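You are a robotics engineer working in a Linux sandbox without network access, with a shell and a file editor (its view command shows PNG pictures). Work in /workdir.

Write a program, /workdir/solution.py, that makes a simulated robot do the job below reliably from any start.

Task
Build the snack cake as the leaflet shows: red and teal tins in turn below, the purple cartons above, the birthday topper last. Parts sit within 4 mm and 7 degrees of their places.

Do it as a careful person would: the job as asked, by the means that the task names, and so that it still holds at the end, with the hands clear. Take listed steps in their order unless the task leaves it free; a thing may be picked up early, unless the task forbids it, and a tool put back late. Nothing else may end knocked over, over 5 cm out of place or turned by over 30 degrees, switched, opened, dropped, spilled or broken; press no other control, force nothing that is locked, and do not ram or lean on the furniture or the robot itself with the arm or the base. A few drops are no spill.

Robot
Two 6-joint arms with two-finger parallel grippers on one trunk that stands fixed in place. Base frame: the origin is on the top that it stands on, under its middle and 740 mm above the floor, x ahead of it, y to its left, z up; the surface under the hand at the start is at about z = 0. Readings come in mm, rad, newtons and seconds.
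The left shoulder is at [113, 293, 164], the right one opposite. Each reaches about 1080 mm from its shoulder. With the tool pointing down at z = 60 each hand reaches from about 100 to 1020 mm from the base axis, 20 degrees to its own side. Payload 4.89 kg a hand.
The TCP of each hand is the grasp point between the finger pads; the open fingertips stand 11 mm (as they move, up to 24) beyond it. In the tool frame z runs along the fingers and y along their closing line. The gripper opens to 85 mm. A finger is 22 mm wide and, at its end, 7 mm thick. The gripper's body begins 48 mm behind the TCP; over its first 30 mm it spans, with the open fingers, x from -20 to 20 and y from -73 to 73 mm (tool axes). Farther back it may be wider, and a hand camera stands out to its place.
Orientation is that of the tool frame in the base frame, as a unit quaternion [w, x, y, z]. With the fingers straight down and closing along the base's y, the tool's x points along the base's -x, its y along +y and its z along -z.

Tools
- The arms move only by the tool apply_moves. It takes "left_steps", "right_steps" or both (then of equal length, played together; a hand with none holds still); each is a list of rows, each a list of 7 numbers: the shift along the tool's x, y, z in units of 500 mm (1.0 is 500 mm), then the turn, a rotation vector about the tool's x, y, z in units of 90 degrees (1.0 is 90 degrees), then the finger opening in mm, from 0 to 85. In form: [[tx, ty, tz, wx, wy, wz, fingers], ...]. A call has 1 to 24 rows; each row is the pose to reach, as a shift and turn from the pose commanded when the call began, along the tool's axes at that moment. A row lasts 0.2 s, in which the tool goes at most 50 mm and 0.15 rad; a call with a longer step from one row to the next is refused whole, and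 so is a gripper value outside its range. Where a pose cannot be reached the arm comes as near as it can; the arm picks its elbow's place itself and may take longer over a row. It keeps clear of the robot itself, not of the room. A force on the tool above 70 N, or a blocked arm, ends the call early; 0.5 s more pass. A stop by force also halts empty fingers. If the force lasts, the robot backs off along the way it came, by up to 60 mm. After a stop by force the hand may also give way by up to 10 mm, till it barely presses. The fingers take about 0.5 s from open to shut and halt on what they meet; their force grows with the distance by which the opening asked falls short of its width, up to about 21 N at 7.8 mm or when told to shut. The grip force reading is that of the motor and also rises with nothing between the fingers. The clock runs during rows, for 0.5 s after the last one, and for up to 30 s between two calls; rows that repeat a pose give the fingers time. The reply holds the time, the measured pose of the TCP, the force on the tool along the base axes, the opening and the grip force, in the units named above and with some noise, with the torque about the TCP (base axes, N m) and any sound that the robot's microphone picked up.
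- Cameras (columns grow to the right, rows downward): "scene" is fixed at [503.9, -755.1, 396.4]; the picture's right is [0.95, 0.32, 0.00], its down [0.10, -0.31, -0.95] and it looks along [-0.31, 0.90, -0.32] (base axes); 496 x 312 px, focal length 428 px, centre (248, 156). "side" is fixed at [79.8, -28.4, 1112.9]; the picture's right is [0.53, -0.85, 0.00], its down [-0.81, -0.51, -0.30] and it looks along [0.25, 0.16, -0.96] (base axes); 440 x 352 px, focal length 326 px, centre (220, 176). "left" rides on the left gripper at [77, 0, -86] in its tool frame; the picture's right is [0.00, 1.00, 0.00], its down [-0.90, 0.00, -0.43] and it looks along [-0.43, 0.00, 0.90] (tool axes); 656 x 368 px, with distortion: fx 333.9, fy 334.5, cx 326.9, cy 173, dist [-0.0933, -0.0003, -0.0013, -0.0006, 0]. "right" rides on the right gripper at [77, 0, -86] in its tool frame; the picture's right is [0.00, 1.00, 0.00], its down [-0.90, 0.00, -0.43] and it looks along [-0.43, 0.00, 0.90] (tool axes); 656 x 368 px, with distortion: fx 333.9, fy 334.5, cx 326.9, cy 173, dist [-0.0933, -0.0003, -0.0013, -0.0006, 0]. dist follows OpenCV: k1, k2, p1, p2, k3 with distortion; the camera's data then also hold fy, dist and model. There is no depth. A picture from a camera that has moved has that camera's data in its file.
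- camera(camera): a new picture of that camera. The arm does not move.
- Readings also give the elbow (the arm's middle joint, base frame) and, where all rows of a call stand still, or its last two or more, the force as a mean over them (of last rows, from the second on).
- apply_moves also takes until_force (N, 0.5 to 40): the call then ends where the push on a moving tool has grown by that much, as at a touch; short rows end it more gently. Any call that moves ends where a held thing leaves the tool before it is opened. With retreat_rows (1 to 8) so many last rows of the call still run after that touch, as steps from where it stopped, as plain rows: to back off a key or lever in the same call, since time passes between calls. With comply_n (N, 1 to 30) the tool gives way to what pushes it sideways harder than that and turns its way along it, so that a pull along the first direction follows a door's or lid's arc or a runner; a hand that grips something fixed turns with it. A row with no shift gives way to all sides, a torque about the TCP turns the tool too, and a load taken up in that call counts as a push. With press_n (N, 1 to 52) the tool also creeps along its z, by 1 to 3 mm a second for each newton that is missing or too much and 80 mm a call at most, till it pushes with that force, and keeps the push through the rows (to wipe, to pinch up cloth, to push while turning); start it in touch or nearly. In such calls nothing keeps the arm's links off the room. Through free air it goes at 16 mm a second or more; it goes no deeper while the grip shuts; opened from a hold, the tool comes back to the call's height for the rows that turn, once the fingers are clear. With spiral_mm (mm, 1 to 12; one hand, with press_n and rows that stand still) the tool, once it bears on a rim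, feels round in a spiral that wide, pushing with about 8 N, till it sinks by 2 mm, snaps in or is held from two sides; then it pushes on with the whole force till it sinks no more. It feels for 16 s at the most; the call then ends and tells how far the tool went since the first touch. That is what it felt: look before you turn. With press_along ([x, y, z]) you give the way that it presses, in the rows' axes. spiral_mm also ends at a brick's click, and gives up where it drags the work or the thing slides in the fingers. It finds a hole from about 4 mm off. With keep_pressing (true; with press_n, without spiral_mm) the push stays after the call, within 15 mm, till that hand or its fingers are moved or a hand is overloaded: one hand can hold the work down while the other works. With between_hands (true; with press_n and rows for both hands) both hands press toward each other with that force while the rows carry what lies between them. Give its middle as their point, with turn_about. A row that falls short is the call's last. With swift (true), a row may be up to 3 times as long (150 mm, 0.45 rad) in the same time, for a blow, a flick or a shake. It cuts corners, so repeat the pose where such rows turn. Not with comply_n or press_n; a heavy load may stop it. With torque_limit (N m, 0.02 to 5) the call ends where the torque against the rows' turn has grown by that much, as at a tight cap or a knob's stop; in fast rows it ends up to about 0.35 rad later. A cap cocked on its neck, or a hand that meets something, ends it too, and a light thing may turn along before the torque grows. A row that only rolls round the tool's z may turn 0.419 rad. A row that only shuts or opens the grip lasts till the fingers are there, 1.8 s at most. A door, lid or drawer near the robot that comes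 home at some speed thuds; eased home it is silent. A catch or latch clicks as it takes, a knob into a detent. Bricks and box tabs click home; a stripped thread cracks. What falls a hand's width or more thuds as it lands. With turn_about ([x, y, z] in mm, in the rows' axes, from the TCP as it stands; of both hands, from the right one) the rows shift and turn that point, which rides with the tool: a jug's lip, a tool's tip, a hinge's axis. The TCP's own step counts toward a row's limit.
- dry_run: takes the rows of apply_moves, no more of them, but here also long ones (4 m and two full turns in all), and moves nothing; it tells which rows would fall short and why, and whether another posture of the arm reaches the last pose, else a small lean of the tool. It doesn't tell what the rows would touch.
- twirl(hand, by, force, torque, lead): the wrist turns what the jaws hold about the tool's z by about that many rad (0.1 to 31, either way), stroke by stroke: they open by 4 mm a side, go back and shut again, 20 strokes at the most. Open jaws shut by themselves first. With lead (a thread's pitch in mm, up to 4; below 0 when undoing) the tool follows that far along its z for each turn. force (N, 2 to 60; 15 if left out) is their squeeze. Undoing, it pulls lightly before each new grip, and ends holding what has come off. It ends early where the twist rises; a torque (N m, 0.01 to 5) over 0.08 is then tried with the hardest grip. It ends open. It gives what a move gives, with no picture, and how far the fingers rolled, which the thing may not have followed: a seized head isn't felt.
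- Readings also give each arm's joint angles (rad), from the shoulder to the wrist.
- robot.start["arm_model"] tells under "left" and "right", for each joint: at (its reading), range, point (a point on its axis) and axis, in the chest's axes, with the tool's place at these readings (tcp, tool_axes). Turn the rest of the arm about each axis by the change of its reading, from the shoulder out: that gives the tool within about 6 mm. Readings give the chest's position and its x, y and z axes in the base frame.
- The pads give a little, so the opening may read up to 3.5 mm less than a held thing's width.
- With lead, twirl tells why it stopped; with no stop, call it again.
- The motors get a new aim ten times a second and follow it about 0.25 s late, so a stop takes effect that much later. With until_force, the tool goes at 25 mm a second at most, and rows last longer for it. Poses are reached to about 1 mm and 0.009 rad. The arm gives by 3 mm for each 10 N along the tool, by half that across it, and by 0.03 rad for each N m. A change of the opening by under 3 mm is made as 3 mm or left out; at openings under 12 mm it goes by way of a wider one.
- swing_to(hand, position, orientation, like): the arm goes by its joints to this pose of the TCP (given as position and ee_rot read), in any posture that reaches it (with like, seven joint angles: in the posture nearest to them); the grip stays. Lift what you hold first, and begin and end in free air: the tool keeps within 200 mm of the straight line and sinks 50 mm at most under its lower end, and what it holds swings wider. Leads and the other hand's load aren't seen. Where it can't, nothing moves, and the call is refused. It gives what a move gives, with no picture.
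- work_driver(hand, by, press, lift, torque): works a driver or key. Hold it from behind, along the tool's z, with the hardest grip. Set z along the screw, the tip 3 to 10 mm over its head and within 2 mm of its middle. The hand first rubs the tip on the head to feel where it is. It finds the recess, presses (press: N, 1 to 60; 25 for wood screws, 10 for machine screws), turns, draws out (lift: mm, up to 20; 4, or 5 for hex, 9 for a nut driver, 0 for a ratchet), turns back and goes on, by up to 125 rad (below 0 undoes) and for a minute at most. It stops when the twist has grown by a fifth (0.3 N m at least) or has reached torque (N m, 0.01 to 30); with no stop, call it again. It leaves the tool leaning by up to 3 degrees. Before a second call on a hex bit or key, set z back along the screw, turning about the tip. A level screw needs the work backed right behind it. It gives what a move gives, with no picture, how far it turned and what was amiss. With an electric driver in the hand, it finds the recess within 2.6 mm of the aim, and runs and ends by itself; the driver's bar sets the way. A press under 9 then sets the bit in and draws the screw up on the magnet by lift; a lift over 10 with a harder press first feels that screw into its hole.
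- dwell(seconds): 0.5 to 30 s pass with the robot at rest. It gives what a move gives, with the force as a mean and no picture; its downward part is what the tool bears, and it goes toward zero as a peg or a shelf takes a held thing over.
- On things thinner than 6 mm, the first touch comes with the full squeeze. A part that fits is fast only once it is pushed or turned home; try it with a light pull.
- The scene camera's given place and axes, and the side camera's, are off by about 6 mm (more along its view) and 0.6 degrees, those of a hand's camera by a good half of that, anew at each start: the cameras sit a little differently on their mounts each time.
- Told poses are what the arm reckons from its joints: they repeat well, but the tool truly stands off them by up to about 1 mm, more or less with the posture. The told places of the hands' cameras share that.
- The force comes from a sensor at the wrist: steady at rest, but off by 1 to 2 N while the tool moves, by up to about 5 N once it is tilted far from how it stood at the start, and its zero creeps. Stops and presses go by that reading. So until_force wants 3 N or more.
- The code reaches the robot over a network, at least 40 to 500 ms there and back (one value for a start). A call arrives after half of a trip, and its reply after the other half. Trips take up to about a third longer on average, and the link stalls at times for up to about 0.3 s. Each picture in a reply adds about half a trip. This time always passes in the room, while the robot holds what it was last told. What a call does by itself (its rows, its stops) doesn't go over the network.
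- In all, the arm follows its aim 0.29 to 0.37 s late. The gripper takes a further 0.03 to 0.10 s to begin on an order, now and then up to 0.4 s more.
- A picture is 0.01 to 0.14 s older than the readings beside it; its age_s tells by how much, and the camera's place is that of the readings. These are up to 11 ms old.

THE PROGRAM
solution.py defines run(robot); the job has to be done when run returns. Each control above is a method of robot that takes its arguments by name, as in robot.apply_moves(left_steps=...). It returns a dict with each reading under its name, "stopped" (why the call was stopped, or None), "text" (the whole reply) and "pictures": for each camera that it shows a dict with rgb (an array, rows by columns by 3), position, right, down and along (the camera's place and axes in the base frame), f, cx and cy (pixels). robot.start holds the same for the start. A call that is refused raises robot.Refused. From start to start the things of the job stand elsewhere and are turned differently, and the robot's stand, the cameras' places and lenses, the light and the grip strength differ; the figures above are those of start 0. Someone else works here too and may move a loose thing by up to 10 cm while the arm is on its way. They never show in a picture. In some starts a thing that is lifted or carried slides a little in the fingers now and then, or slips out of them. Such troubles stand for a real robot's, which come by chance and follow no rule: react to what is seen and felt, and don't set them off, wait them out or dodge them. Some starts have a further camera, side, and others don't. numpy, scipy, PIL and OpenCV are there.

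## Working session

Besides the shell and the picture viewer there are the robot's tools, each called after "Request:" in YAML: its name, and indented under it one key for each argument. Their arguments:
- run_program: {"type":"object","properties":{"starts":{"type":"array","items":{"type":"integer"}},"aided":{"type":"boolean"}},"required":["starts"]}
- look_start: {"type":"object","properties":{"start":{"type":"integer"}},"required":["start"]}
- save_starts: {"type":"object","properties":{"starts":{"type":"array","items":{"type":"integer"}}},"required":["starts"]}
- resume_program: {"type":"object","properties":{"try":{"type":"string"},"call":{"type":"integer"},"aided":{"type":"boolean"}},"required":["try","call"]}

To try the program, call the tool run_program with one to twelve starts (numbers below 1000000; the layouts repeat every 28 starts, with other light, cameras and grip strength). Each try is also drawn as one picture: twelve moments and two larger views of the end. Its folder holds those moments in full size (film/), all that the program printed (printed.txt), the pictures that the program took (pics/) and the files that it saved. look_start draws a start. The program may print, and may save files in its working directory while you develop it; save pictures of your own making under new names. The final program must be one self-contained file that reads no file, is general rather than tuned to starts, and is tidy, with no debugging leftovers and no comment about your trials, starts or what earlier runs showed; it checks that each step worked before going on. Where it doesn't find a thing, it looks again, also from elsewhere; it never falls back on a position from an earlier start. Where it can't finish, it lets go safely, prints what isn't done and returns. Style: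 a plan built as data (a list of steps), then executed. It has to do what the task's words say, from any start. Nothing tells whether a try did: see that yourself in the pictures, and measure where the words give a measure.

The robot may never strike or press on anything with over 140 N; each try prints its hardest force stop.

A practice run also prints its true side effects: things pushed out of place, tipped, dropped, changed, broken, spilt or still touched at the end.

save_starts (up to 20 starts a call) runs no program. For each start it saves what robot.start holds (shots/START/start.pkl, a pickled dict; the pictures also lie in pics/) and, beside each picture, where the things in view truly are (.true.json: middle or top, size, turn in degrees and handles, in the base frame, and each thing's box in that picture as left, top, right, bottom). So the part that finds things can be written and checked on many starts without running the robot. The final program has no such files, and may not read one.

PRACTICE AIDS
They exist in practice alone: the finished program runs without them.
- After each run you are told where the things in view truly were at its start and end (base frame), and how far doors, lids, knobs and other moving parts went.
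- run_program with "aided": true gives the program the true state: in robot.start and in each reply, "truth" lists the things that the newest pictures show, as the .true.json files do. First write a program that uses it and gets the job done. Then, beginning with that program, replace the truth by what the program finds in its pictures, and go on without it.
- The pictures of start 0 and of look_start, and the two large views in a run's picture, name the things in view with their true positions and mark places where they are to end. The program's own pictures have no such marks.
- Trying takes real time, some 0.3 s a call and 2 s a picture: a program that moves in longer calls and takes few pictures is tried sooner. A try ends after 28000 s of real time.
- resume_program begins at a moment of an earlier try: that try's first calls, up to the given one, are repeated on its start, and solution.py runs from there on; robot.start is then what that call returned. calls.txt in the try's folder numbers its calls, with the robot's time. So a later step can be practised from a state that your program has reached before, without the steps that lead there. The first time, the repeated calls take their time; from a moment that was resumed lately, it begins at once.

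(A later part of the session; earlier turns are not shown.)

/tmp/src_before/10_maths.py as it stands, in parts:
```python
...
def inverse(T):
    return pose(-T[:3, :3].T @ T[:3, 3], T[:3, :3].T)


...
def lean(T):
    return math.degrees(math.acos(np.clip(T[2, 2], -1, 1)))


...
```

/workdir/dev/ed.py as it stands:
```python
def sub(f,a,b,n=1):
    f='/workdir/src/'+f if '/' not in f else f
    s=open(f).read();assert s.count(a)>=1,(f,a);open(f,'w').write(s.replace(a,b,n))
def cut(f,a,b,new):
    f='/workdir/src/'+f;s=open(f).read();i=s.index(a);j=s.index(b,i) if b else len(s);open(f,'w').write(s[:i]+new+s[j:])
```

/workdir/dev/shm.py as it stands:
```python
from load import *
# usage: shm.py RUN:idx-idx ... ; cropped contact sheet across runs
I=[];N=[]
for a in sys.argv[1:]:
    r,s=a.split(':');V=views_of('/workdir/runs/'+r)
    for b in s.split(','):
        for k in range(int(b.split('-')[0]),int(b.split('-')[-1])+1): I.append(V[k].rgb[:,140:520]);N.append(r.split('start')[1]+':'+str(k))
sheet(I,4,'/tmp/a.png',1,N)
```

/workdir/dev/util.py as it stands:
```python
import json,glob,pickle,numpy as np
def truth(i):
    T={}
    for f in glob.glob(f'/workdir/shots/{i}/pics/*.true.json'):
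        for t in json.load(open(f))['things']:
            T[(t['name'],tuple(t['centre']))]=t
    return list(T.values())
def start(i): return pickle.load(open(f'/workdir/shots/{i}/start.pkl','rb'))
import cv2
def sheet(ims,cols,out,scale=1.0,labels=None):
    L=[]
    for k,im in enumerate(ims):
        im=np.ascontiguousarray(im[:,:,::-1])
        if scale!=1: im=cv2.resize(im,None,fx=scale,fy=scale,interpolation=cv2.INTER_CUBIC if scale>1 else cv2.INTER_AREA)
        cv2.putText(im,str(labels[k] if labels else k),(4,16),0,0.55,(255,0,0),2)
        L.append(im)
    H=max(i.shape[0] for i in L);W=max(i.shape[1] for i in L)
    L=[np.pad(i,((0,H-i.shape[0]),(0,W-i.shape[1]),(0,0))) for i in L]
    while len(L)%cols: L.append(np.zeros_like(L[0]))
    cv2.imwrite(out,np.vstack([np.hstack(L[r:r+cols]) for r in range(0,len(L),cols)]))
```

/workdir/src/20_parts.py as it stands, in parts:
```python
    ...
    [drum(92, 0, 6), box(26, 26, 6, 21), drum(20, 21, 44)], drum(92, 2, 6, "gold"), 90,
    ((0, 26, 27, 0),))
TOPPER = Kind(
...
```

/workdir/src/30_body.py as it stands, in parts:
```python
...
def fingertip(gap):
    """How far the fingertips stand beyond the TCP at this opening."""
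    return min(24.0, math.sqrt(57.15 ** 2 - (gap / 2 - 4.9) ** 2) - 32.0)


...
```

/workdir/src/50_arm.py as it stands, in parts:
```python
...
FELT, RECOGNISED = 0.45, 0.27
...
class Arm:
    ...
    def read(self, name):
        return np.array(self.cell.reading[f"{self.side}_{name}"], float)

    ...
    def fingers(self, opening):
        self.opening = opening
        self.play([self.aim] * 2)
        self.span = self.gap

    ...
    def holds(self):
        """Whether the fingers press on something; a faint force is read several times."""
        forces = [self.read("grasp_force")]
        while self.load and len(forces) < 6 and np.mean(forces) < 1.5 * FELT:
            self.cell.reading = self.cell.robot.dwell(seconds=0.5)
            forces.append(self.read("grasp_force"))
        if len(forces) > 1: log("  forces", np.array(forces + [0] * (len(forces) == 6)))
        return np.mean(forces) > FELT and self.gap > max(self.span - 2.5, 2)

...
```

```bash
cd /workdir; for n in 116 126; do grep -n "== top tier" -A400 runs/051_start$n/log.txt | grep -v "astray?" | cut -c1-150 | head -50; echo; done; cd dev; python shm.py 051_start116:121-123 051_start126:102-104
```

```text
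318:== top tier True right 6.58 0.00 899.70 #119
319-  see top tier 0.97/221 [0.2 0.2 0.1 0.0 0.0 -0.0] #120
320-  see top tier 0.88/342 [-0.1 0.1 0.4 0.0 0.0 0.2]
321-  gap 25.90 34.6 #121
322-  see top tier 0.84/242 [-0.0 0.0 -0.0 0.0 0.0 -0.1]
323-  gripped [ 360.63 -363.      0.55] 83.88
324-  load 0.73 [-0.2 0.2 8.0 0.1 -1.0 -0.2] 7.9 #122
325-TROUBLE the top tier has slipped #123
326-find top tier 1.00 None None #124
327-find top tier 1.00 None None #125 #126
328-find top tier 1.00 None None
365-find astray top tier 1.42 [368.59  93.26 174.85] 0.34 #127
366-  see top tier 0.99/169 [-0.6 -0.7 0.9 -0.6 0.3 4.5]
367-== topper True left 8.10 30.00 959.10 #128
368-  see topper 0.84/185 [-1.3 -0.5 -0.2 0.0 0.0 0.1] #129
369-  see topper 0.83/247 [0.1 0.4 0.4 0.0 0.0 0.0]
370-  gap 4.00 31.9 #130
371-  see topper 0.90/207 [0.2 0.0 0.0 0.0 0.0 0.0]
372-  gripped [397.85 272.66   4.98] 76.10
373-  load 0.77 [0.0 0.0 0.0 0.0 0.0 0.0] 32.2 #131
374-  cake 0.67/590 [0.0 0.0 -0.9 0.0 0.0 1.0]
375-  base 0.84/236 [0.6 -0.1 0.4 -0.0 0.1 -0.5]
376-  load 0.80 [0.0 0.0 0.0 0.0 0.0 0.0] 31.8 #132
377-  cake 0.88/265 [-0.6 0.1 -0.4 0.0 0.0 -0.1]
378-  base 0.89/203 [0.3 0.2 0.5 0.1 0.0 -0.0]
379-  load 0.76 [0.0 0.0 0.0 0.0 0.0 0.0] 31.4 #133
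380-  in [-1.1 0.2 -1.1 -0.2 0.1 0.1] [-0.6 -0.1  3.3] #134
381-  placed topper 0.63/68 [-0.3 0.1 0.1 0.0 -0.5 0.1]
382-END [] 1016.20

283:== top tier True right 6.45 0.00 736.60 #100
284-  see top tier 1.00/220 [-0.2 -0.4 0.2 0.0 0.0 0.5] #101
285-  see top tier 0.94/343 [0.2 -0.0 0.1 0.0 0.0 -0.1]
286-  gap 26.00 37.8 #102
287-  see top tier 0.91/246 [-0.0 -0.0 -0.0 0.0 0.0 -0.1]
288-  gripped [ 437.16 -283.93    0.5 ] 27.07
289-  load 0.58 [0.3 -0.2 7.4 0.6 0.7 0.0] 8.9 #103
290-TROUBLE the top tier has slipped #104
291-find top tier 1.00 None None #105
292-find top tier 1.00 None None #106 #107
293-find top tier 1.00 None None
330-find astray top tier 1.63 [335.41 124.41 176.06] 0.53 #108
331-  see top tier 0.96/234 [1.5 0.4 -0.4 0.1 -0.5 0.3]
332-== topper True left 6.00 23.00 801.80 #109
333-  see topper 0.99/184 [-0.7 2.2 -0.0 0.0 0.0 1.9] #110
334-  see topper 0.88/221 [-0.1 -0.5 0.4 0.0 0.0 0.2]
335-  gap 4.00 34.5 #111
336-  see topper 0.92/194 [-0.2 0.0 0.0 0.0 0.0 -0.1]
337-  gripped [503.49 326.43   5.04] 93.22
338-  load 0.76 [0.0 0.0 0.0 0.0 0.0 0.0] 34.7 #112
339-  cake 0.90/692 [-1.1 -1.9 -0.9 0.0 0.0 0.1]
340-  base 0.92/224 [-0.5 0.0 0.3 -0.0 0.0 -0.2]
341-  load 0.72 [0.0 0.0 0.0 0.0 0.0 0.0] 35.3 #113
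342-  cake 0.99/343 [-0.1 -0.0 -0.0 0.0 0.0 -0.2]
343-  base 1.00/216 [-0.1 -0.1 0.2 -0.1 0.1 0.3]
344-  load 0.83 [0.0 0.0 0.0 0.0 0.0 0.0] 34.5 #114
345-  in [0.6 -0.8 -1.1 -0.0 -0.3 0.0] [ 1.7 -0.2  4.3] #115
346-  placed topper 0.56/85 [0.0 -0.2 0.0 -1.6 -0.5 1.2]
347-END [] 847.80
```

View /tmp/a.png

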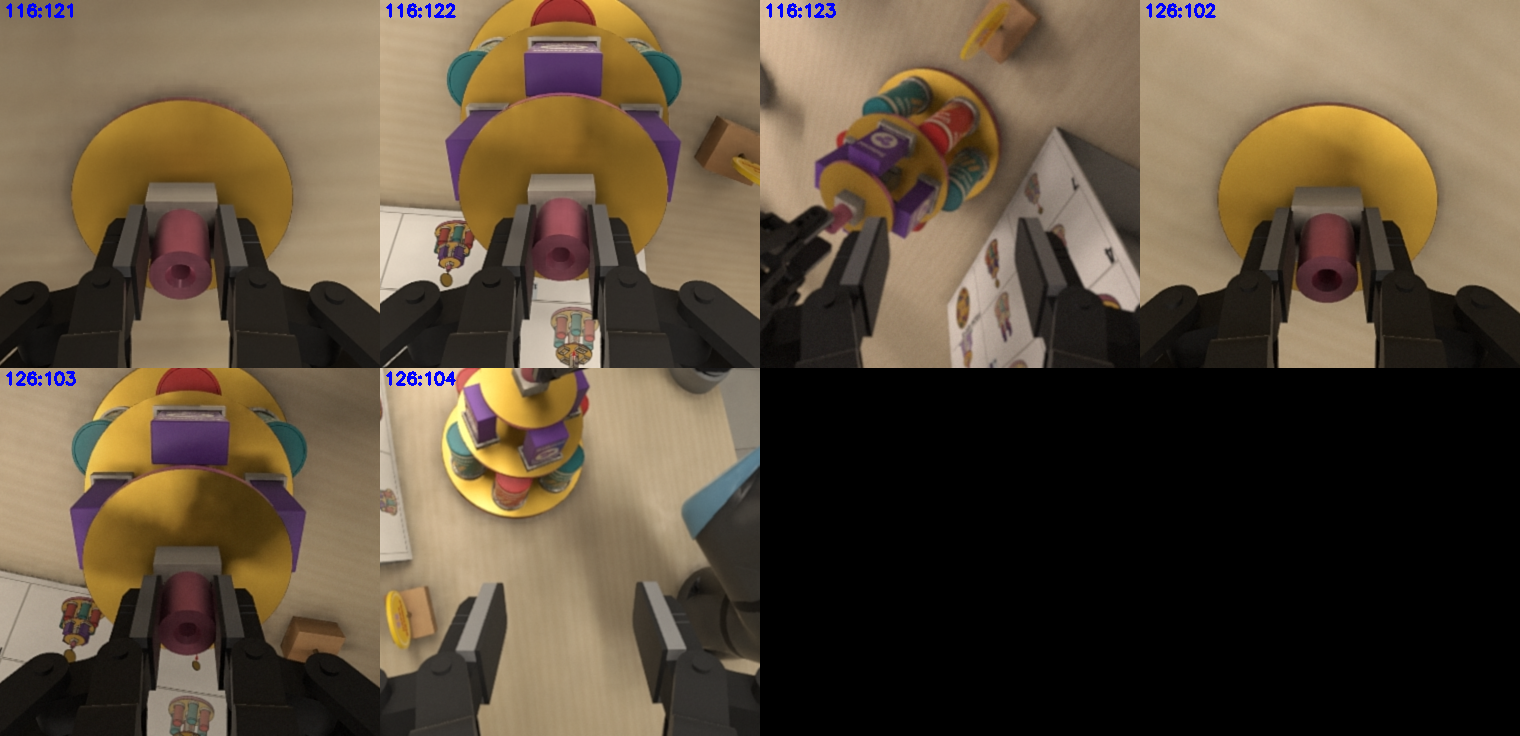

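```bash
cd /workdir/dev; cat > r.py <<'E'
from load import *
import glob,re
for d in sorted(glob.glob('/workdir/runs/05[01]_start*')):
    try: V=pickle.load(open(d+'/views.pkl','rb'))
    except Exception as e: print(d,e);continue
    out={}
    for v in V:
        for n,T,held in v['things']:
            if held and n in('top tier','middle tier','pillar') and n not in out:
                tool=v['tools'][v['side']=='right'];g=inverse(T)@tool
                out[n]='%s z%.1f t%.0f'%(n,g[2,3],180-lean(g))
    print(d[-12:],*out.values(),sep=' | ')
print(fingertip(26),fingertip(20))
E
python r.py; grep -h "  load" ../runs/0[45]*/log.txt | grep -v "\[0.0 0.0 0.0 0.0 0.0 0.0\]" | awk '{gsub(/[\[\]]/,"");if($5>2.5||$5<-2.5||$3>2.5||$3<-2.5)print $3,$5,$7,$9}' | sort -k2 -n | tr '\n' ';' | cut -c1-2500
```

```text
050_start112 | pillar z80.8 t0 | middle tier z57.3 t0 | top tier z37.7 t0
050_start113 | pillar z81.6 t0 | middle tier z57.6 t0 | top tier z36.7 t0
050_start115 | pillar z81.8 t0 | middle tier z57.7 t0 | top tier z40.0 t0
050_start122 | pillar z81.3 t15 | middle tier z57.7 t0 | top tier z37.2 t15
050_start129 | pillar z81.5 t23 | middle tier z56.8 t0
050_start132 | pillar z81.4 t0 | middle tier z58.2 t0 | top tier z37.7 t0
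050_start133 | pillar z80.8 t15 | middle tier z57.6 t0 | top tier z37.2 t15
050_start135 | pillar z81.2 t23 | middle tier z57.2 t0 | top tier z38.2 t0
050_start137 | pillar z81.1 t0 | middle tier z57.5 t0 | top tier z37.1 t0
/050_start16 | pillar z81.2 t0 | middle tier z56.8 t0 | top tier z38.0 t0
/050_start27 | pillar z80.9 t0 | middle tier z57.3 t0 | top tier z36.7 t0
s/050_start9 | pillar z80.3 t15 | middle tier z57.3 t15 | top tier z37.4 t15
051_start116 | pillar z81.6 t0 | middle tier z57.7 t0 | top tier z37.5 t0
051_start117 | pillar z80.8 t0 | middle tier z58.1 t0 | top tier z37.2 t0
051_start118 | pillar z84.8 t0 | middle tier z57.7 t0 | top tier z37.4 t0
051_start119 | pillar z81.2 t0 | middle tier z57.0 t0 | top tier z37.2 t0
051_start120 | pillar z81.8 t0 | middle tier z57.3 t0 | top tier z37.4 t0
051_start123 | pillar z84.6 t60 | middle tier z57.6 t0 | top tier z35.9 t23
051_start125 | pillar z80.4 t0 | middle tier z58.1 t0 | top tier z37.2 t0
051_start126 | pillar z80.8 t0 | middle tier z57.9 t0 | top tier z37.8 t0
051_start129 | pillar z80.1 t23 | middle tier z57.2 t0 | top tier z37.3 t0
051_start130 | pillar z80.7 t15 | middle tier z57.5 t0 | top tier z36.9 t0
051_start131 | pillar z81.8 t0 | middle tier z57.2 t0 | top tier z37.6 t0
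051_start150 | pillar z80.6 t15 | middle tier z57.4 t0 | top tier z37.5 t15
24.0 24.0
-1.5 -13.1 -7.5 5.2;-13.7 -10.7 -7.6 1.6;4.4 -10.6 -2.1 1.1;-11.6 -8.9 -9.2 4.2;4.1 -7.8 17.0 0.5;-1.2 -7.7 4.1 2.3;-3.4 -7.7 1.6 1.7;0.0 -7.3 2.6 7.6;4.0 -6.4 14.8 1.2;-7.9 -5.7 -5.5 4.6;0.3 -5.6 -2.1 2.4;-9.0 -4.9 -6.4 2.3;-1.1 -4.0 -2.0 2.1;-1.0 -3.7 -2.6 8.1;5.6 -3.3 2.7 1.4;-3.8 -2.0 -1.9 2.0;3.5 -1.7 4.9 2.0;4.0 -1.3 2.1 19.3;3.6 -1.1 1.6 24.9;3.5 -0.6 5.6 5.6;5.9 -0.3 3.9 28.0;11.3 1.2 7.0 4.8;4.2 2.0 0.1 1.6;-0.0 2.7 -0.0 5.7;-0.3 2.7 -0.1 5.5;0.0 2.7 0.0 31.0;0.1 2.8 -0.1 35.4;-1.3 2.9 -1.0 31.2;1.5 3.0 2.8 1.7;-1.9 3.5 -2.7 2.0;0.7 3.5 1.3 20.5;-0.0 3.6 0.1 29.9;-2.7 3.6 0.2 2.2;-6.0 4.1 -2.0 1.5;14.4 4.5 8.9 4.7;0.5 6.0 0.6 1.2;0.3 7.4 0.7 8.9;15.1 7.9 11.6 4.9;-0.2 8.0 -1.0 7.9;15.3 8.2 16.8 1.7;15.8 8.4 9.1 2.4;-1.2 8.6 -2.6 5.3;-0.5 9.5 0.2 6.7;-3.7 13.6 -0.2 6.8;
```

```bash
cd /workdir/dev && python - <<'E'
from ed import sub,cut
sub('50_arm.py','''        forces = [self.read("grasp_force")]
''','''        if self.load and self.gap < self.span - 2.5:
            self.fingers(self.opening)
        forces = [self.read("grasp_force")]
''')
sub('50_arm.py','np.mean(forces) > FELT and self.gap > max(self.span - 2.5, 2)','np.mean(forces) > FELT and self.gap > 2')
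sub('20_parts.py','((0, 26, 27, 0),)','((0, 26, 29.7, 0),)')
E
cd ..; grep -n "TROUBLE" -B12 -A6 runs/051_start118/log.txt | cut -c1-140 | head -60; echo ------; grep -n "TROUBLE" -B8 -A8 runs/051_start123/log.txt | cut -c1-170 | head -50
```

```text
16-find carton 1.00 None None
17-find pillar 1.50 [181.97 620.8    0.  ] 0.00 #8 #9 #10
18-find teal tin 1.00 None None
19-find carton 1.00 None None #11 #12 #13
20-find teal tin 1.00 None None
21-find carton 1.08 [287.52 195.32  -0.06] 0.00 #14
22-find teal tin 1.00 None None #15
23-find teal tin 1.00 None None #16 #17
24-find teal tin 1.00 None None #18 #19 #20
25-find teal tin 1.00 None None #21 #22 #23 #24
26-find teal tin 1.00 None None #25 #26 #27 #28
27-find teal tin 1.00 None None
28:TROUBLE can't find the teal tin #29 #30 #31 #32 #33 #34 #35 #36
29-find teal tin 1.00 None None #37 #38 #39
30-find teal tin 1.00 None None #40 #41 #42
31-find teal tin 1.00 None None #43
32-find teal tin 1.58 [605.54 760.71   0.07] 0.00 #44
33-  see teal tin 0.70/83 [-1.6 -0.3 0.0 0.0 0.0 0.0] #45 #46 #47 #48
34-mount left 8 0.96/5205 [-0.5 -3.2 4.5 -114.6 80.2 -103.1] #49 #50 #51 #52
------
35-  refined carton 0.80 [4.3 5.4 0.6 0.0 0.0 107.4]
36-  refined pillar 0.95 [-1.1 3.2 0.2 0.0 0.0 0.4]
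37-  refined top tier 0.83 [0.3 -0.5 -0.0 0.0 0.0 -0.6]
38-  refined teal tin 0.82 [-2.3 3.4 -0.1 0.0 0.0 0.0]
39-  refined teal tin 0.48 [-1.6 4.7 0.1 0.0 0.0 0.1]
40-== pillar True left 17.80 38.00 122.00 #19
41-  see red tin 0.99/183 [0.2 -0.1 -0.3 0.0 0.0 0.0]
42-  see pillar 0.88/89 [0.4 0.3 0.2 0.0 0.0 -0.6]
43:TROUBLE the left arm fell short
44-noway dry 18 left hand would fall short: row 9 (row 9: the arm would meet the robot's body; short by 5.0 mm and 0.0 rad; another posture of the arm reaches the last po
45-== pillar True left 20.76 60.00 138.50 #20
46-  see red tin 0.00/0 [0.0 0.0 0.0 0.0 0.0 0.0]
47-  see pillar 0.92/101 [-0.5 -0.5 -0.1 0.0 0.0 0.1] #21
48-  see red tin 1.00/35 [-0.3 -0.3 -0.0 0.0 0.0 -0.0]
49-  see pillar 0.95/151 [-0.0 0.1 -0.2 0.0 0.0 0.2]
50-  gap 30.00 30.4 #22
51-  see pillar 0.98/100 [-0.2 -0.1 -0.0 0.0 0.0 0.5]
--
182-  placed red tin 0.72/210 [-0.3 0.3 0.0 0.0 -0.1 -0.0]
183-  placed teal tin 0.78/242 [0.3 -0.6 0.2 0.1 0.1 -0.0]
184-== middle tier True left 2.99 0.00 450.00 #69
185-  see middle tier 0.98/617 [0.1 -0.2 -0.2 0.0 0.0 -0.0] #70
186-  see middle tier 0.81/738 [0.2 0.2 -0.3 0.0 0.0 0.0]
187-  gap 26.00 32.9 #71
188-  see middle tier 0.84/704 [-0.1 0.2 0.0 0.0 0.0 0.1]
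189-  gripped [401.61 158.35  -0.59] 104.15
190:TROUBLE the left arm was stopped: stopped in row 5 (left hand): the held thing left the tool; the commanded pose is now the measured one
191-  forces [0.  0.1 0.1 0.1 0.1 0.1 0. ] #72
192-find middle tier 1.79 [400.66 159.55  -0.08] 0.00 #73
193-  see middle tier 0.98/369 [1.7 -1.6 0.2 0.0 0.0 0.2]
194-== middle tier True left 2.98 0.00 489.70 #74
195-  see middle tier 0.97/655 [-0.0 0.3 -0.2 0.0 0.0 -0.1] #75
196-  see middle tier 0.81/825 [0.1 0.2 -0.0 0.0 0.0 0.0]
197-  gap 26.00 32.7 #76
198-  see middle tier 0.84/781 [-0.1 0.1 -0.0 0.0 0.0 0.0]
```

```bash
cd /workdir; cat src/40_vision.py src/45_find.py
```

```text
# ---------------------------------------------------------------- pictures

PAINTS = {"table": (1.04, 1, 0.9), "dark": (1, 1, 1), "white": (1, 1, 1), "gold": (1.25, 1, 0.45),
          "pink": (1.5, 1, 1.15), "red": (1.9, 0.5, 0.5), "teal": (0.4, 1.1, 1.15),
          "purple": (1.1, 0.7, 1.7), "wood": (1.2, 1, 0.78), "yellow": (1.25, 1, 0.2),
          "paper": (0.96, 1, 1.08)}
PAINT_NAMES = list(PAINTS)
CHANNELS = np.array([[1, -1, 0], [0.5, 0.5, -1], [0.3, 0.4, 0.3]], np.float32)
CHROMA = np.array(list(PAINTS.values())) @ CHANNELS[:2].T


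def span(start, rays, is_round, half):
    """Where rays enter and leave the endless prism of a solid's cross-section."""
    if is_round:
        a, b = (rays[:, :2] ** 2).sum(1), rays[:, :2] @ start[:2]
        root = np.sqrt(b * b - a * (start[:2] @ start[:2] - half[0] ** 2))
        return (-b - root) / a, (root - b) / a
    near, far = (-half[:2] - start[:2]) / rays[:, :2], (half[:2] - start[:2]) / rays[:, :2]
    return np.minimum(near, far).max(1), np.maximum(near, far).min(1)


def cast(eye, rays, solids):
    """For each unit ray: the distance to what it meets, its paint and whether that is a top."""
    depth = np.full(len(rays), np.inf)
    paint, top = np.zeros(len(rays), int), np.zeros(len(rays), bool)
    for solid in solids:
        to, size = solid.frame[:3, 3] - eye, norm(solid.half)
        near = np.flatnonzero(rays @ to > math.sqrt(max(to @ to - size ** 2, 0)) - 1e-6)
        if not len(near):
            continue
        start, d = -to @ solid.frame[:3, :3], rays[near] @ solid.frame[:3, :3]
        with np.errstate(all="ignore"):
            enter, leave = span(start, d, solid.round, solid.half)
            ends = (solid.half[2] * np.array([[-1], [1]]) - start[2]) / d[:, 2]
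            on_end, hit = ends.min(0) > enter, np.maximum(enter, ends.min(0))
            if solid.bore is not None:
                a, b = span(start, d, solid.round, solid.bore)
                hollow = (hit > a) & (hit < b)
                hit, on_end = np.where(hollow, b, hit), on_end & ~hollow
            met = (hit < np.minimum(leave, ends.max(0))) & (hit < depth[near]) & (hit > 0)
        near, on_end = near[met], on_end[met]
        depth[near], top[near] = hit[met], on_end & (solid.frame[2, 2] > 0.9)
        paint[near] = np.where(on_end, *(PAINT_NAMES.index(p) for p in solid.paint))
    return depth, paint, top


def edge_points(solid, eye, step):
    """Points on a solid's edges and outline as seen from eye, and the edges' directions."""
    def spread(half):
        count = int(2 * half / step) + 1
        return (np.arange(count) + 0.5) / count * 2 - 1

    rows = []
    for half in (solid.half, solid.bore)[:1 if solid.bore is None else 2]:
        if solid.round:
            angle = np.pi * spread(np.pi * half[0])
            c, s, o = np.cos(angle), np.sin(angle), 0 * angle
            rows += [np.c_[c * half[0], s * half[0], o + z, -s, c, o] for z in (-half[2], half[2])]
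            continue
        for axis, u, v in itertools.product(range(3), (-1, 1), (-1, 1)):
            w = spread(half[axis] - 0.5)[:, None] * (1 - 0.5 / half[axis])
            along = np.eye(3)[axis]
            rows.append(np.c_[(w * along + np.roll((0, u, v), axis)) * half, along + 0 * w])
    x, y, _ = carried(inverse(solid.frame), eye)
    radius, off_axis = solid.half[0], math.hypot(x, y)
    for side in (-1, 1) if solid.round and off_axis > 1.05 * radius else ():
        angle = math.atan2(y, x) + side * math.acos(radius / off_axis)
        rows.append([(radius * math.cos(angle), radius * math.sin(angle), z, 0, 0, 1)
                     for z in spread(solid.half[2]) * solid.half[2]])
    rows = np.vstack(rows)
    return carried(solid.frame, rows[:, :3]), rows[:, 3:] @ solid.frame[:3, :3].T


@dataclass(eq=False)
class Camera:
    """What is learnt about a hand camera: how it sits on its mount and its colour cast."""
    mount: np.ndarray = field(default_factory=pose)
    gain: np.ndarray = field(default_factory=lambda: np.ones(3))
    table: list = field(default_factory=list)

    def balance(self, view, bare):
        """Sets the gain by the colour of the table; bare marks where a view may show it."""
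        spots = np.array([(x, y, 0) for x in range(80, 440, 10) for y in range(-450, 520, 10)])
        at = view.pixels(spots)
        self.table += list(view.lookup(view.rgb, at)[view.lookup(bare, at)] + 1.0)
        if len(self.table) > 60:
            rgb = np.array(self.table)
            self.gain = np.array(PAINTS["table"]) / np.median(rgb / rgb[:, 1:2], 0)


class View:
    """A hand camera's picture; free marks where the robot does not stand in the way."""

    def __init__(self, picture, camera, gap, beads):
        axes = np.array([picture["right"], picture["down"], picture["along"]]).T
        self.told = pose(picture["position"], Rotation.from_matrix(axes).as_matrix())
        self.tool = self.told @ inverse(CAMERA)
        self.camera, self.rgb, self.dist = camera, picture["rgb"], picture["dist"]
        self.focal = np.array([picture["f"], picture["fy"]])
        self.centre = np.array([picture["cx"], picture["cy"]]) - 0.5
        self.free = np.zeros(self.rgb.shape[:2], np.uint8)
        self.free[3:-3, 3:-3] = 1
        for solid in finger_solids(gap):
            corners = self.pixels(solid.moved(self.tool).skin(), wide=True)
            cv2.fillConvexPoly(self.free, cv2.convexHull(corners.astype(np.int32)), 0)
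        for middle, bead in zip(self.pixels(beads[:, :3], wide=True), beads):
            depth = (bead[:3] - self.eye) @ self.pose[:3, 2]
            if depth > bead[3] and abs(middle).max() < 900:
                cv2.circle(self.free, middle.astype(int), int(self.focal[0] * bead[3] / depth), 0, -1)

    @property
    def pose(self):
        return self.told @ self.camera.mount

    @property
    def eye(self):
        return self.pose[:3, 3]

    def imagined(self, tool):
        """The view that the same camera would have from another tool pose."""
        view = copy.copy(self)
        view.told = tool @ CAMERA
        return view

    def channels(self):
        """Two colour differences and the brightness of each pixel."""
        return cv2.transform(self.rgb.astype(np.float32), CHANNELS * self.camera.gain)

    def clarity(self, points):
        """From 0 to 1, how well a small thing at each point would show."""
        rays = self.eye - points
        far = norm(rays, axis=1)
        whole = np.min([self.lookup(self.free, self.pixels(points + by))
                        for by in ((25, 25, 0), (-25, -25, 0), (25, -25, 90), (-25, 25, 90))], 0)
        return whole * np.minimum(500 * rays[:, 2] / far ** 2, 1)

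    def pixels(self, points, wide=False):
        """Where points show; those far outside are set off the picture unless wide."""
        p = carried(inverse(self.pose), points)
        x, y = (p[..., :2] / np.maximum(p[..., 2:], 1)).T
        k1, k2, p1, p2, _ = self.dist
        r = np.minimum(x * x + y * y, 2.5)
        grow = 1 + k1 * r + k2 * r * r
        flat = np.stack([x * grow + 2 * p1 * x * y + p2 * (r + 2 * x * x),
                         y * grow + 2 * p2 * x * y + p1 * (r + 2 * y * y)]).T
        if not wide:
            flat[(r.T >= 2.5) | (p[..., 2] < 20)] = -9
        return np.clip(flat, -9, 9) * self.focal + self.centre

    def lookup(self, image, pixels):
        """Values of an image at the nearest pixels; outside, those of its border."""
        column = np.clip(pixels[..., 0] + 0.5, 0, image.shape[1] - 1).astype(int)
        return image[np.clip(pixels[..., 1] + 0.5, 0, image.shape[0] - 1).astype(int), column]

    def edges(self, thing, scene):
        """A thing's visible edges: points, shifts across them of a pixel, colour steps there."""
        eye, own = self.eye, thing.solids("looks")
        step = 4 * norm(own[-1].frame[:3, 3] - eye) / self.focal[0]
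        points, along = map(np.vstack, zip(*(edge_points(s, eye, step) for s in own)))
        once = np.unique(points.round(2), axis=0, return_index=True)[1]
        points, along = points[once], along[once]
        rays = points - eye
        far = norm(rays, axis=1, keepdims=True)
        across = np.cross(rays / far, along)
        keep = (self.lookup(self.free, self.pixels(points)) > 0) & (norm(across, axis=1) > 0.2)
        points, rays, far, across = points[keep], rays[keep], far[keep], across[keep]
        across *= far / self.focal[0] / norm(across, axis=1, keepdims=True)
        fan = (rays + across * np.array([0, -2.5, -0.7, 0.7, 2.5])[:, None, None]) / far
        solids = own + [s for other in scene if other is not thing for s in other.solids("looks")]
        depth, paint, top = (a.reshape(5, -1) for a in cast(eye, fan.reshape(-1, 3), solids))
        chroma = CHROMA[paint]
        tint = np.c_[chroma[3] - chroma[2], 0 * far]
        faint = norm(tint, axis=1) < 0.2
        tint[faint] = np.outer(top[3] * 0.5 - top[2] * 0.5, (0, 0, 1))[faint]
        plain = (norm(chroma[[1, 4]] - chroma[[2, 3]], axis=2) < 0.15).all(0)
        keep = (depth[0] > far[:, 0] - 1) & plain & tint.any(1)
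        return points[keep], across[keep], tint[keep]

    def profiles(self, points, across, tint, reach):
        """How strongly the picture shows each edge at half-pixel offsets within reach."""
        offsets = np.arange(-reach - 3, reach + 3.1, 0.5)
        at = self.pixels(points)
        normal = self.pixels(points + across) - at
        along = normal[:, ::-1] * (-1, 1)
        spots = (at[:, None] + normal[:, None] * offsets[:, None]).astype(np.float32)
        image = self.channels()
        values = sum(cv2.remap(image, spots + (k * along[:, None]).astype(np.float32), None,
                               cv2.INTER_LINEAR, borderMode=cv2.BORDER_REPLICATE) for k in (-1, 0, 1))
        colour = np.einsum("nkc,nc->nk", values, tint / (tint ** 2).sum(1, keepdims=True))
        slope = ndimage.gaussian_filter1d(colour, 1.6, axis=1, order=1)
        return (8 * slope / (values[..., 2].mean(1, keepdims=True) + 15))[:, 6:-6]


# ---------------------------------------------------------------- fitting shapes to pictures

ON_TABLE = np.array([6, 6, 0.4, 0, 0, 0.2])
ASTRAY = np.array([3, 3, 2, 0.05, 0.05, 0.07])
MOUNT_SLACK = np.array([3, 3, 3, 0.006, 0.006, 0.006])


def leverage(points, across, frame):
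    """Pixels that edges move across themselves for a shift and turn along a frame's axes."""
    push = across / (across ** 2).sum(1, keepdims=True)
    return np.c_[push @ frame[:3, :3], np.cross(points - frame[:3, 3], push) @ frame[:3, :3]]


def peaks(profiles, reach):
    """Offset of the best edge in each profile, and whether there is a clear one."""
    offsets = np.linspace(-reach, reach, profiles.shape[1])[1:-1]
    a, b, c = profiles[:, :-2], profiles[:, 1:-1], profiles[:, 2:]
    merit = ((b >= a) & (b >= c) & (b > 0.2)) * b * np.exp(-0.5 * (offsets / reach) ** 2)
    best = np.arange(len(merit)), merit.argmax(1)
    fine = 0.25 * (a - c)[best] / np.minimum((a - 2 * b + c)[best], -1e-6)
    return offsets[best[1]] + np.clip(fine, -0.5, 0.5), merit[best] > 0


def voted(profiles, rows, reach):
    """Among many trial moves, the one that lays the most edges on edges of the picture."""
    trials = np.random.default_rng(0).normal(size=(3000, rows.shape[1]))
    trials *= np.linspace(0, 1.3, len(trials))[:, None]
    few = slice(None, None, len(rows) // 400 + 1)
    merit = np.pad(ndimage.gaussian_filter1d(np.clip(profiles[few], 0, 0.6), 2.5), ((0, 0), (1, 1)))
    column = np.clip(2 * (trials @ rows[few].T + reach) + 1.5, 0, merit.shape[1] - 1).astype(int)
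    return trials[merit[np.arange(len(merit)), column].mean(1).argmax()]


def fit(things, views, scene, slack=ON_TABLE, frame=None, reach=10, mount_slack=np.zeros(6)):
    """Moves each thing till its edges lie on those in the pictures.

    slack: how far it may be off along and about the axes of frame (default: upright, at the
    thing). With mount_slack, the camera is set right too. Returns the share of the edge points
    that were found in place, and their number.
    """
    frames = [pose(t.pose[:3, 3]) if frame is None else frame for t in things]
    first, mount = [t.pose for t in things], views[0].camera.mount
    scale = np.r_[np.tile(slack, len(things)), mount_slack]
    move = np.zeros(len(scale))
    for search in (reach, 5, 3, 2):
        rows, profiles = [], []
        for (k, thing), view in itertools.product(enumerate(things), views):
            points, across, tint = view.edges(thing, scene)
            if len(points):
                block = np.zeros((len(points), len(scale)))
                block[:, 6 * k:6 * k + 6] = leverage(points, across, frames[k])
                block[:, -6:] = -leverage(points, across, view.pose)
                rows.append(block * scale)
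                profiles.append(view.profiles(points, across, tint, search))
        if not rows:
            return 0.0, 0
        rows, profiles = np.vstack(rows), np.vstack(profiles)
        offsets, found = peaks(profiles, search)
        step = 0 * move
        if search > 5:
            step = voted(profiles, rows, search)
        for _ in range(0 if search > 5 else 6):
            weight = found / (1 + ((offsets - rows @ step) / (0.25 * search)) ** 2)
            step = np.linalg.solve(rows.T * weight @ rows + np.eye(len(move)),
                                   rows.T @ (weight * offsets) - move)
        move += step
        moves = [nudged(pose(), delta) for delta in (move * scale).reshape(-1, 6)]
        for thing, start, at, by in zip(things, first, frames, moves):
            thing.pose = at @ by @ inverse(at) @ start
        views[0].camera.mount = mount @ moves[-1]
    return float(np.mean(found & (abs(offsets - rows @ step) < 1))), len(rows)
# ---------------------------------------------------------------- finding things in pictures

TABLE_FROM, TABLE_TO = (-30, -560), (670, 1000)
HUES = {"red": (-5, 38, 0.25, 9), "wood": (34, 64, 0.13, 0.5), "gold": (58, 135, 0.15, 9),
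        "teal": (-178, -125, 0.2, 9), "purple": (-95, -40, 0.2, 9), "paper": (-160, -70, 0.07, 0.3)}
SIMILAR = {"red": "pink", "gold": "yellow"}
CREDIBLE, CONVINCING = 1.0, 1.35


def table_grid(step):
    x, y = np.meshgrid(*(np.arange(a, b, step) for a, b in zip(TABLE_FROM, TABLE_TO)))
    return np.c_[x.ravel(), y.ravel(), np.zeros(x.size)]


def painted(view, kind):
    """1 where a view shows the colour of a kind's tell, 0 where not, nan where it can't tell."""
    channels = cv2.GaussianBlur(view.channels(), (0, 0), 1)
    tint = channels[..., :2] / (channels[..., 2:] + 5) - CHROMA[0].astype(np.float32)
    hue, strength = np.degrees(np.arctan2(tint[..., 1], tint[..., 0])), norm(tint, axis=2)
    low, high, least, most = HUES[kind.tell.paint[0]]
    shown = (hue > low) & (hue < high) & (strength > least) & (strength < most)
    glare = ~shown & (view.rgb[..., :2].min(2) > 238)
    return np.where((view.free > 0) & ~glare, shown, np.float32("nan"))


def covered(view, things):
    """The pixels of a view that the things take up."""
    mask = np.zeros_like(view.free)
    for solid in (solid for thing in things for solid in thing.solids("hull")):
        outline = view.pixels(solid.skin())
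        outline = outline[outline[:, 0] > -2000]
        if len(outline):
            cv2.fillConvexPoly(mask, cv2.convexHull(outline.astype(np.int32)), 1)
    return cv2.dilate(mask, np.ones((11, 11), np.uint8)) > 0


def likeness(kind, poses, clues):
    """For each pose: how well the colour in the clues fills the tell and ends at its outline.

    clues maps views to what painted gives. Also returns the share of the tell that each shows.
    """
    tell = kind.tell
    step = tell.half.max() / 2.5
    inner = np.vstack([replace(tell, half=share * tell.half).skin(step) for share in (0.4, 0.8)])
    wider = replace(tell, half=tell.half + np.minimum(tell.half / 2, 25))
    probes = np.vstack([inner, edge_points(wider, tell.frame[:3, 3], step)[0]])
    points = probes @ poses[:, :3, :3].transpose(0, 2, 1) + poses[:, None, :3, 3]
    values = np.array([view.lookup(clue, view.pixels(points)) for view, clue in clues.items()])
    known, values = ~np.isnan(values), np.nan_to_num(values)
    inside, outside = slice(len(inner)), slice(len(inner), None)
    fill = values[..., inside].sum((0, 2)) / (known[..., inside].sum((0, 2)) + 1)
    spill = (values[..., outside].sum((0, 2)) + 1) / (known[..., outside].sum((0, 2)) + 2)
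    return fill - spill, known.mean(2)


def places(kind, rest, clues):
    """The poses, resting this way, whose colours fit best, each with a clear view of it."""
    tell, size = kind.tell.moved(rest), kind.tell.half.max()
    spots = table_grid(np.clip(size / 6, 2.5, 12)) + tell.frame[2, 3] * UP
    spots = spots[np.any([view.lookup(ndimage.maximum_filter(clue > 0, int(size / 5) + 1) * view.free,
                                      view.pixels(spots)) for view, clue in clues.items()], 0)]
    turns = [0] if tell.round and lean(tell.frame) < 1 else range(0, 180, 15)
    if not len(spots):
        return
    turned = [pose(turn=spin("z", a)) @ shifted(rest, -tell.frame[:3, 3]) for a in turns]
    poses, spots = np.tile(turned, (len(spots), 1, 1)), np.repeat(spots, len(turns), 0)
    poses[:, :3, 3] += spots
    batches = [likeness(kind, batch, clues) for batch in np.array_split(poses, len(poses) // 2000 + 1)]
    scores, shares = (np.concatenate(parts, -1) for parts in zip(*batches))
    scores[shares.max(0) < 0.65] = 0
    for _ in range(3):
        best = scores.argmax()
        if scores[best] < 0.25:
            return
        merits = shares[:, best] ** 4 / norm([view.eye for view in clues] - spots[best], axis=1)
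        for k in np.argsort(-merits)[:2]:
            if merits[k] > 0.3 * merits.max():
                yield poses[best], list(clues)[k]
        scores[norm(spots - spots[best], axis=1) < size] = 0


def find_leaflet(clues):
    """The leaflet, by the strip of table that its foot covers in every view; or None."""
    x, y = np.meshgrid(np.arange(380, 700, 4.0), np.arange(TABLE_FROM[1], TABLE_TO[1], 4.0))
    spots = np.dstack([x, y, 0 * x])
    shown = np.array([view.lookup(clue, view.pixels(spots)) for view, clue in clues.items()])
    paper = np.nansum(2 * shown - 1, 0) / (np.isfinite(shown).sum(0) + 0.2)
    offsets = np.dstack(np.meshgrid(np.arange(-64, 65, 4.0), np.arange(-260, 261, 4.0), 0.0))
    best, merit = None, 0.5
    for turn in np.arange(-10, 10.1, 1):
        depth, side, _ = np.moveaxis(offsets @ spin("z", turn), 2, 0)
        near = (abs(depth) < 18) & (abs(side) < 250)
        strip = near * np.where((depth > 0) & (abs(side) < 210), 1.0, -1.0) / near.sum()
        scores = cv2.filter2D(paper.astype(np.float32), -1, strip, borderType=cv2.BORDER_CONSTANT)
        scores[x > 620] = 0
        if scores.max() > merit:
            best = Thing(LEAFLET, pose(spots.reshape(-1, 3)[scores.argmax()], spin("z", turn)))
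            merit = scores.max()
    log("find leaflet", merit, best and best.pose[:3, 3], best and heading(best.pose))
    return best


def find(kind, views, scene, fallen):
    """A thing of this kind that the views show besides those of the scene, or None.

    With fallen it may also lie on its side.
    """
    clues = {view: painted(view, kind) for view in views}
    for view, clue in clues.items():
        clue[(clue > 0) & covered(view, scene)] = np.nan
    if kind is LEAFLET:
        return find_leaflet(clues)
    best, merit = None, CREDIBLE
    for rest in (pose(kind.foot * UP), *kind.rests * fallen):
        if lean(rest) > 1:
            turns = (0, 180) if kind.tell.half.max() > 10 else range(0, 360, 15)
        else:
            turns = range(0, kind.period or 1, 15) if kind.tell.round and not kind.faced else (0,)
        for place, view in places(kind, rest, clues) if merit < CONVINCING else ():
            pivot = pose((place @ kind.tell.frame)[:3, 3])
            for turn in turns:
                thing = Thing(kind, pivot @ pose(turn=spin("z", turn)) @ inverse(pivot) @ place)
                share, count = fit([thing], [view], scene)
                score = share * count / (count + 10) + likeness(kind, thing.pose[None], clues)[0][0]
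                if share > 0.35 and score - lean(rest) / 900 > merit:
                    best, merit = thing, score - lean(rest) / 900
    log("find", kind.name, merit, best and best.pose[:3, 3], best and lean(best.pose))
    return best


def unexplained(view, kind, scene):
    """What painted gives, without what the things of the scene may have that colour."""
    x, y = np.mgrid[-1.3:1.3:0.008, -0.7:0.7:0.008].reshape(2, -1)
    rays = np.c_[x, y, np.ones(len(x))] @ view.pose[:3, :3].T
    rays /= norm(rays, axis=1, keepdims=True)
    paint = cast(view.eye, rays, [solid for thing in scene for solid in thing.solids("looks")])[1]
    colour = kind.tell.paint[0]
    same = np.isin(paint, [PAINT_NAMES.index(name) for name in (colour, SIMILAR.get(colour, colour))])
    column, row = np.clip(view.pixels(view.eye + 100 * rays[same]), 0, np.array(view.free.shape[::-1]) - 1).T
    mask, clue = np.zeros_like(view.free), painted(view, kind)
    mask[row.astype(int), column.astype(int)] = 1
    clue[(clue > 0) & (cv2.dilate(mask, np.ones((9, 9), np.uint8)) > 0)] = np.nan
    return clue


def cores(near, clues):
    """The points about near that show the colour in most views."""
    spots = np.mgrid[-200:201:7, -200:201:7, 8:270:7].reshape(3, -1).T + near * (1, 1, 0)
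    votes = sum(view.lookup(cv2.GaussianBlur(np.nan_to_num(clue - 0.4), (0, 0), 4), view.pixels(spots))
                for view, clue in clues.items())
    for _ in range(3):
        if votes.max() > 0.6:
            yield spots[votes.argmax()]
        votes[norm(spots - spots[votes.argmax()], axis=1) < 45] = 0


def find_astray(kind, views, scene, near):
    """A thing of this kind in any pose about near, as when it leans on others; or None."""
    clues = {view: unexplained(view, kind, scene) for view in views}
    rng, middle, best, merit = np.random.default_rng(0), pose(kind.tell.frame[:3, 3]), None, CREDIBLE
    for core in cores(near, clues):
        poses = np.tile(pose(core), (1500, 1, 1))
        for spread in (8, 1.5, 1, 0.6, 0.4, 0.25):
            poses[:, :3, 3] += rng.normal(size=(1500, 3)) * min(spread, 3) * kind.tell.half.max() / 9
            turns = Rotation.from_rotvec(rng.normal(size=(1500, 3)) * spread / 4)
            poses[:, :3, :3] = turns.as_matrix() @ poses[:, :3, :3]
            order = np.argsort(-likeness(kind, poses @ inverse(middle), clues)[0])
            poses = poses[np.repeat(order[:30], 50)]
        turns = range(0, kind.period or 1, 15) if kind.tell.round else (0, 90)
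        for flip, turn in itertools.product((0, 180), turns):
            thing = Thing(kind, poses[0] @ pose(turn=spin("y", flip) @ spin("z", turn)) @ inverse(middle), True)
            for reach in (10, 6):
                centre = pose((thing.pose @ middle)[:3, 3])
                share, count = fit([thing], views, scene, 0.2 * reach * ASTRAY, centre, reach)
            score = share * count / (count + 30) + likeness(kind, thing.pose[None], clues)[0][0]
            log("   astray?", core, flip, turn, share, count, score, lean(thing.pose))
            if share > 0.35 and score - lean(thing.pose) / 3000 > merit:
                best, merit = thing, score - lean(thing.pose) / 3000
    log("find astray", kind.name, merit, best and best.pose[:3, 3], best and lean(best.pose))
    return best


def carton_face(view, carton):
    """A carton's broad face that is turned to a view: its pixels, and the area they take up."""
    side = np.sign(carried(inverse(carton.pose), view.eye)[1])
    x, z = np.meshgrid(np.arange(-16, 16.1, 0.5), np.arange(60, 1.9, -0.5))
    pixels = view.pixels(carried(carton.pose, np.dstack([-side * x, side * 9.8 + 0 * x, z])))
    corners = pixels[[0, 0, -1, -1], [0, -1, -1, 0]].astype(np.float32)
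    return pixels, cv2.contourArea(corners) * view.lookup(view.free, pixels).all()


def right_way_up(view, carton):
    """By how much better a carton's print fits a view as it is than upside down."""
    pixels, area = carton_face(view, carton)
    if area < 300:
        return 0.0
    x, z = np.meshgrid(np.arange(-14, 14.1, 0.5), np.arange(57, 4.9, -0.5))
    ink = 0.4 * (abs(z - 51.3) < 2.6) + 0.5 * (abs(z - 11.2) < 1.5) + (np.hypot(x, z - 29.3) < 13)
    for across, height in ((-4.6, 34), (4.3, 31.3), (-1.6, 24.3)):
        ink[np.hypot(x - across, z - height) < 4.3] = 0.1
    ink = cv2.GaussianBlur(ink.astype(np.float32), (0, 0), 1.5)
    face = sampled(view.rgb[..., 1].astype(np.float32), pixels)
    up, down = (cv2.matchTemplate(face, ink[::k, ::k], cv2.TM_CCOEFF_NORMED).max() for k in (1, -1))
    return float(up - down) * (max(up, down) > 0.5)


def is_gone(thing, view, scene):
    """Whether a view plainly shows that a thing is not where it was."""
    clue = painted(view, thing.kind)
    clue[covered(view, [other for other in scene if other is not thing])] = np.nan
    score, share = likeness(thing.kind, thing.pose[None], {view: clue})
    return share.max() > 0.6 and score[0] < 0.2
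```

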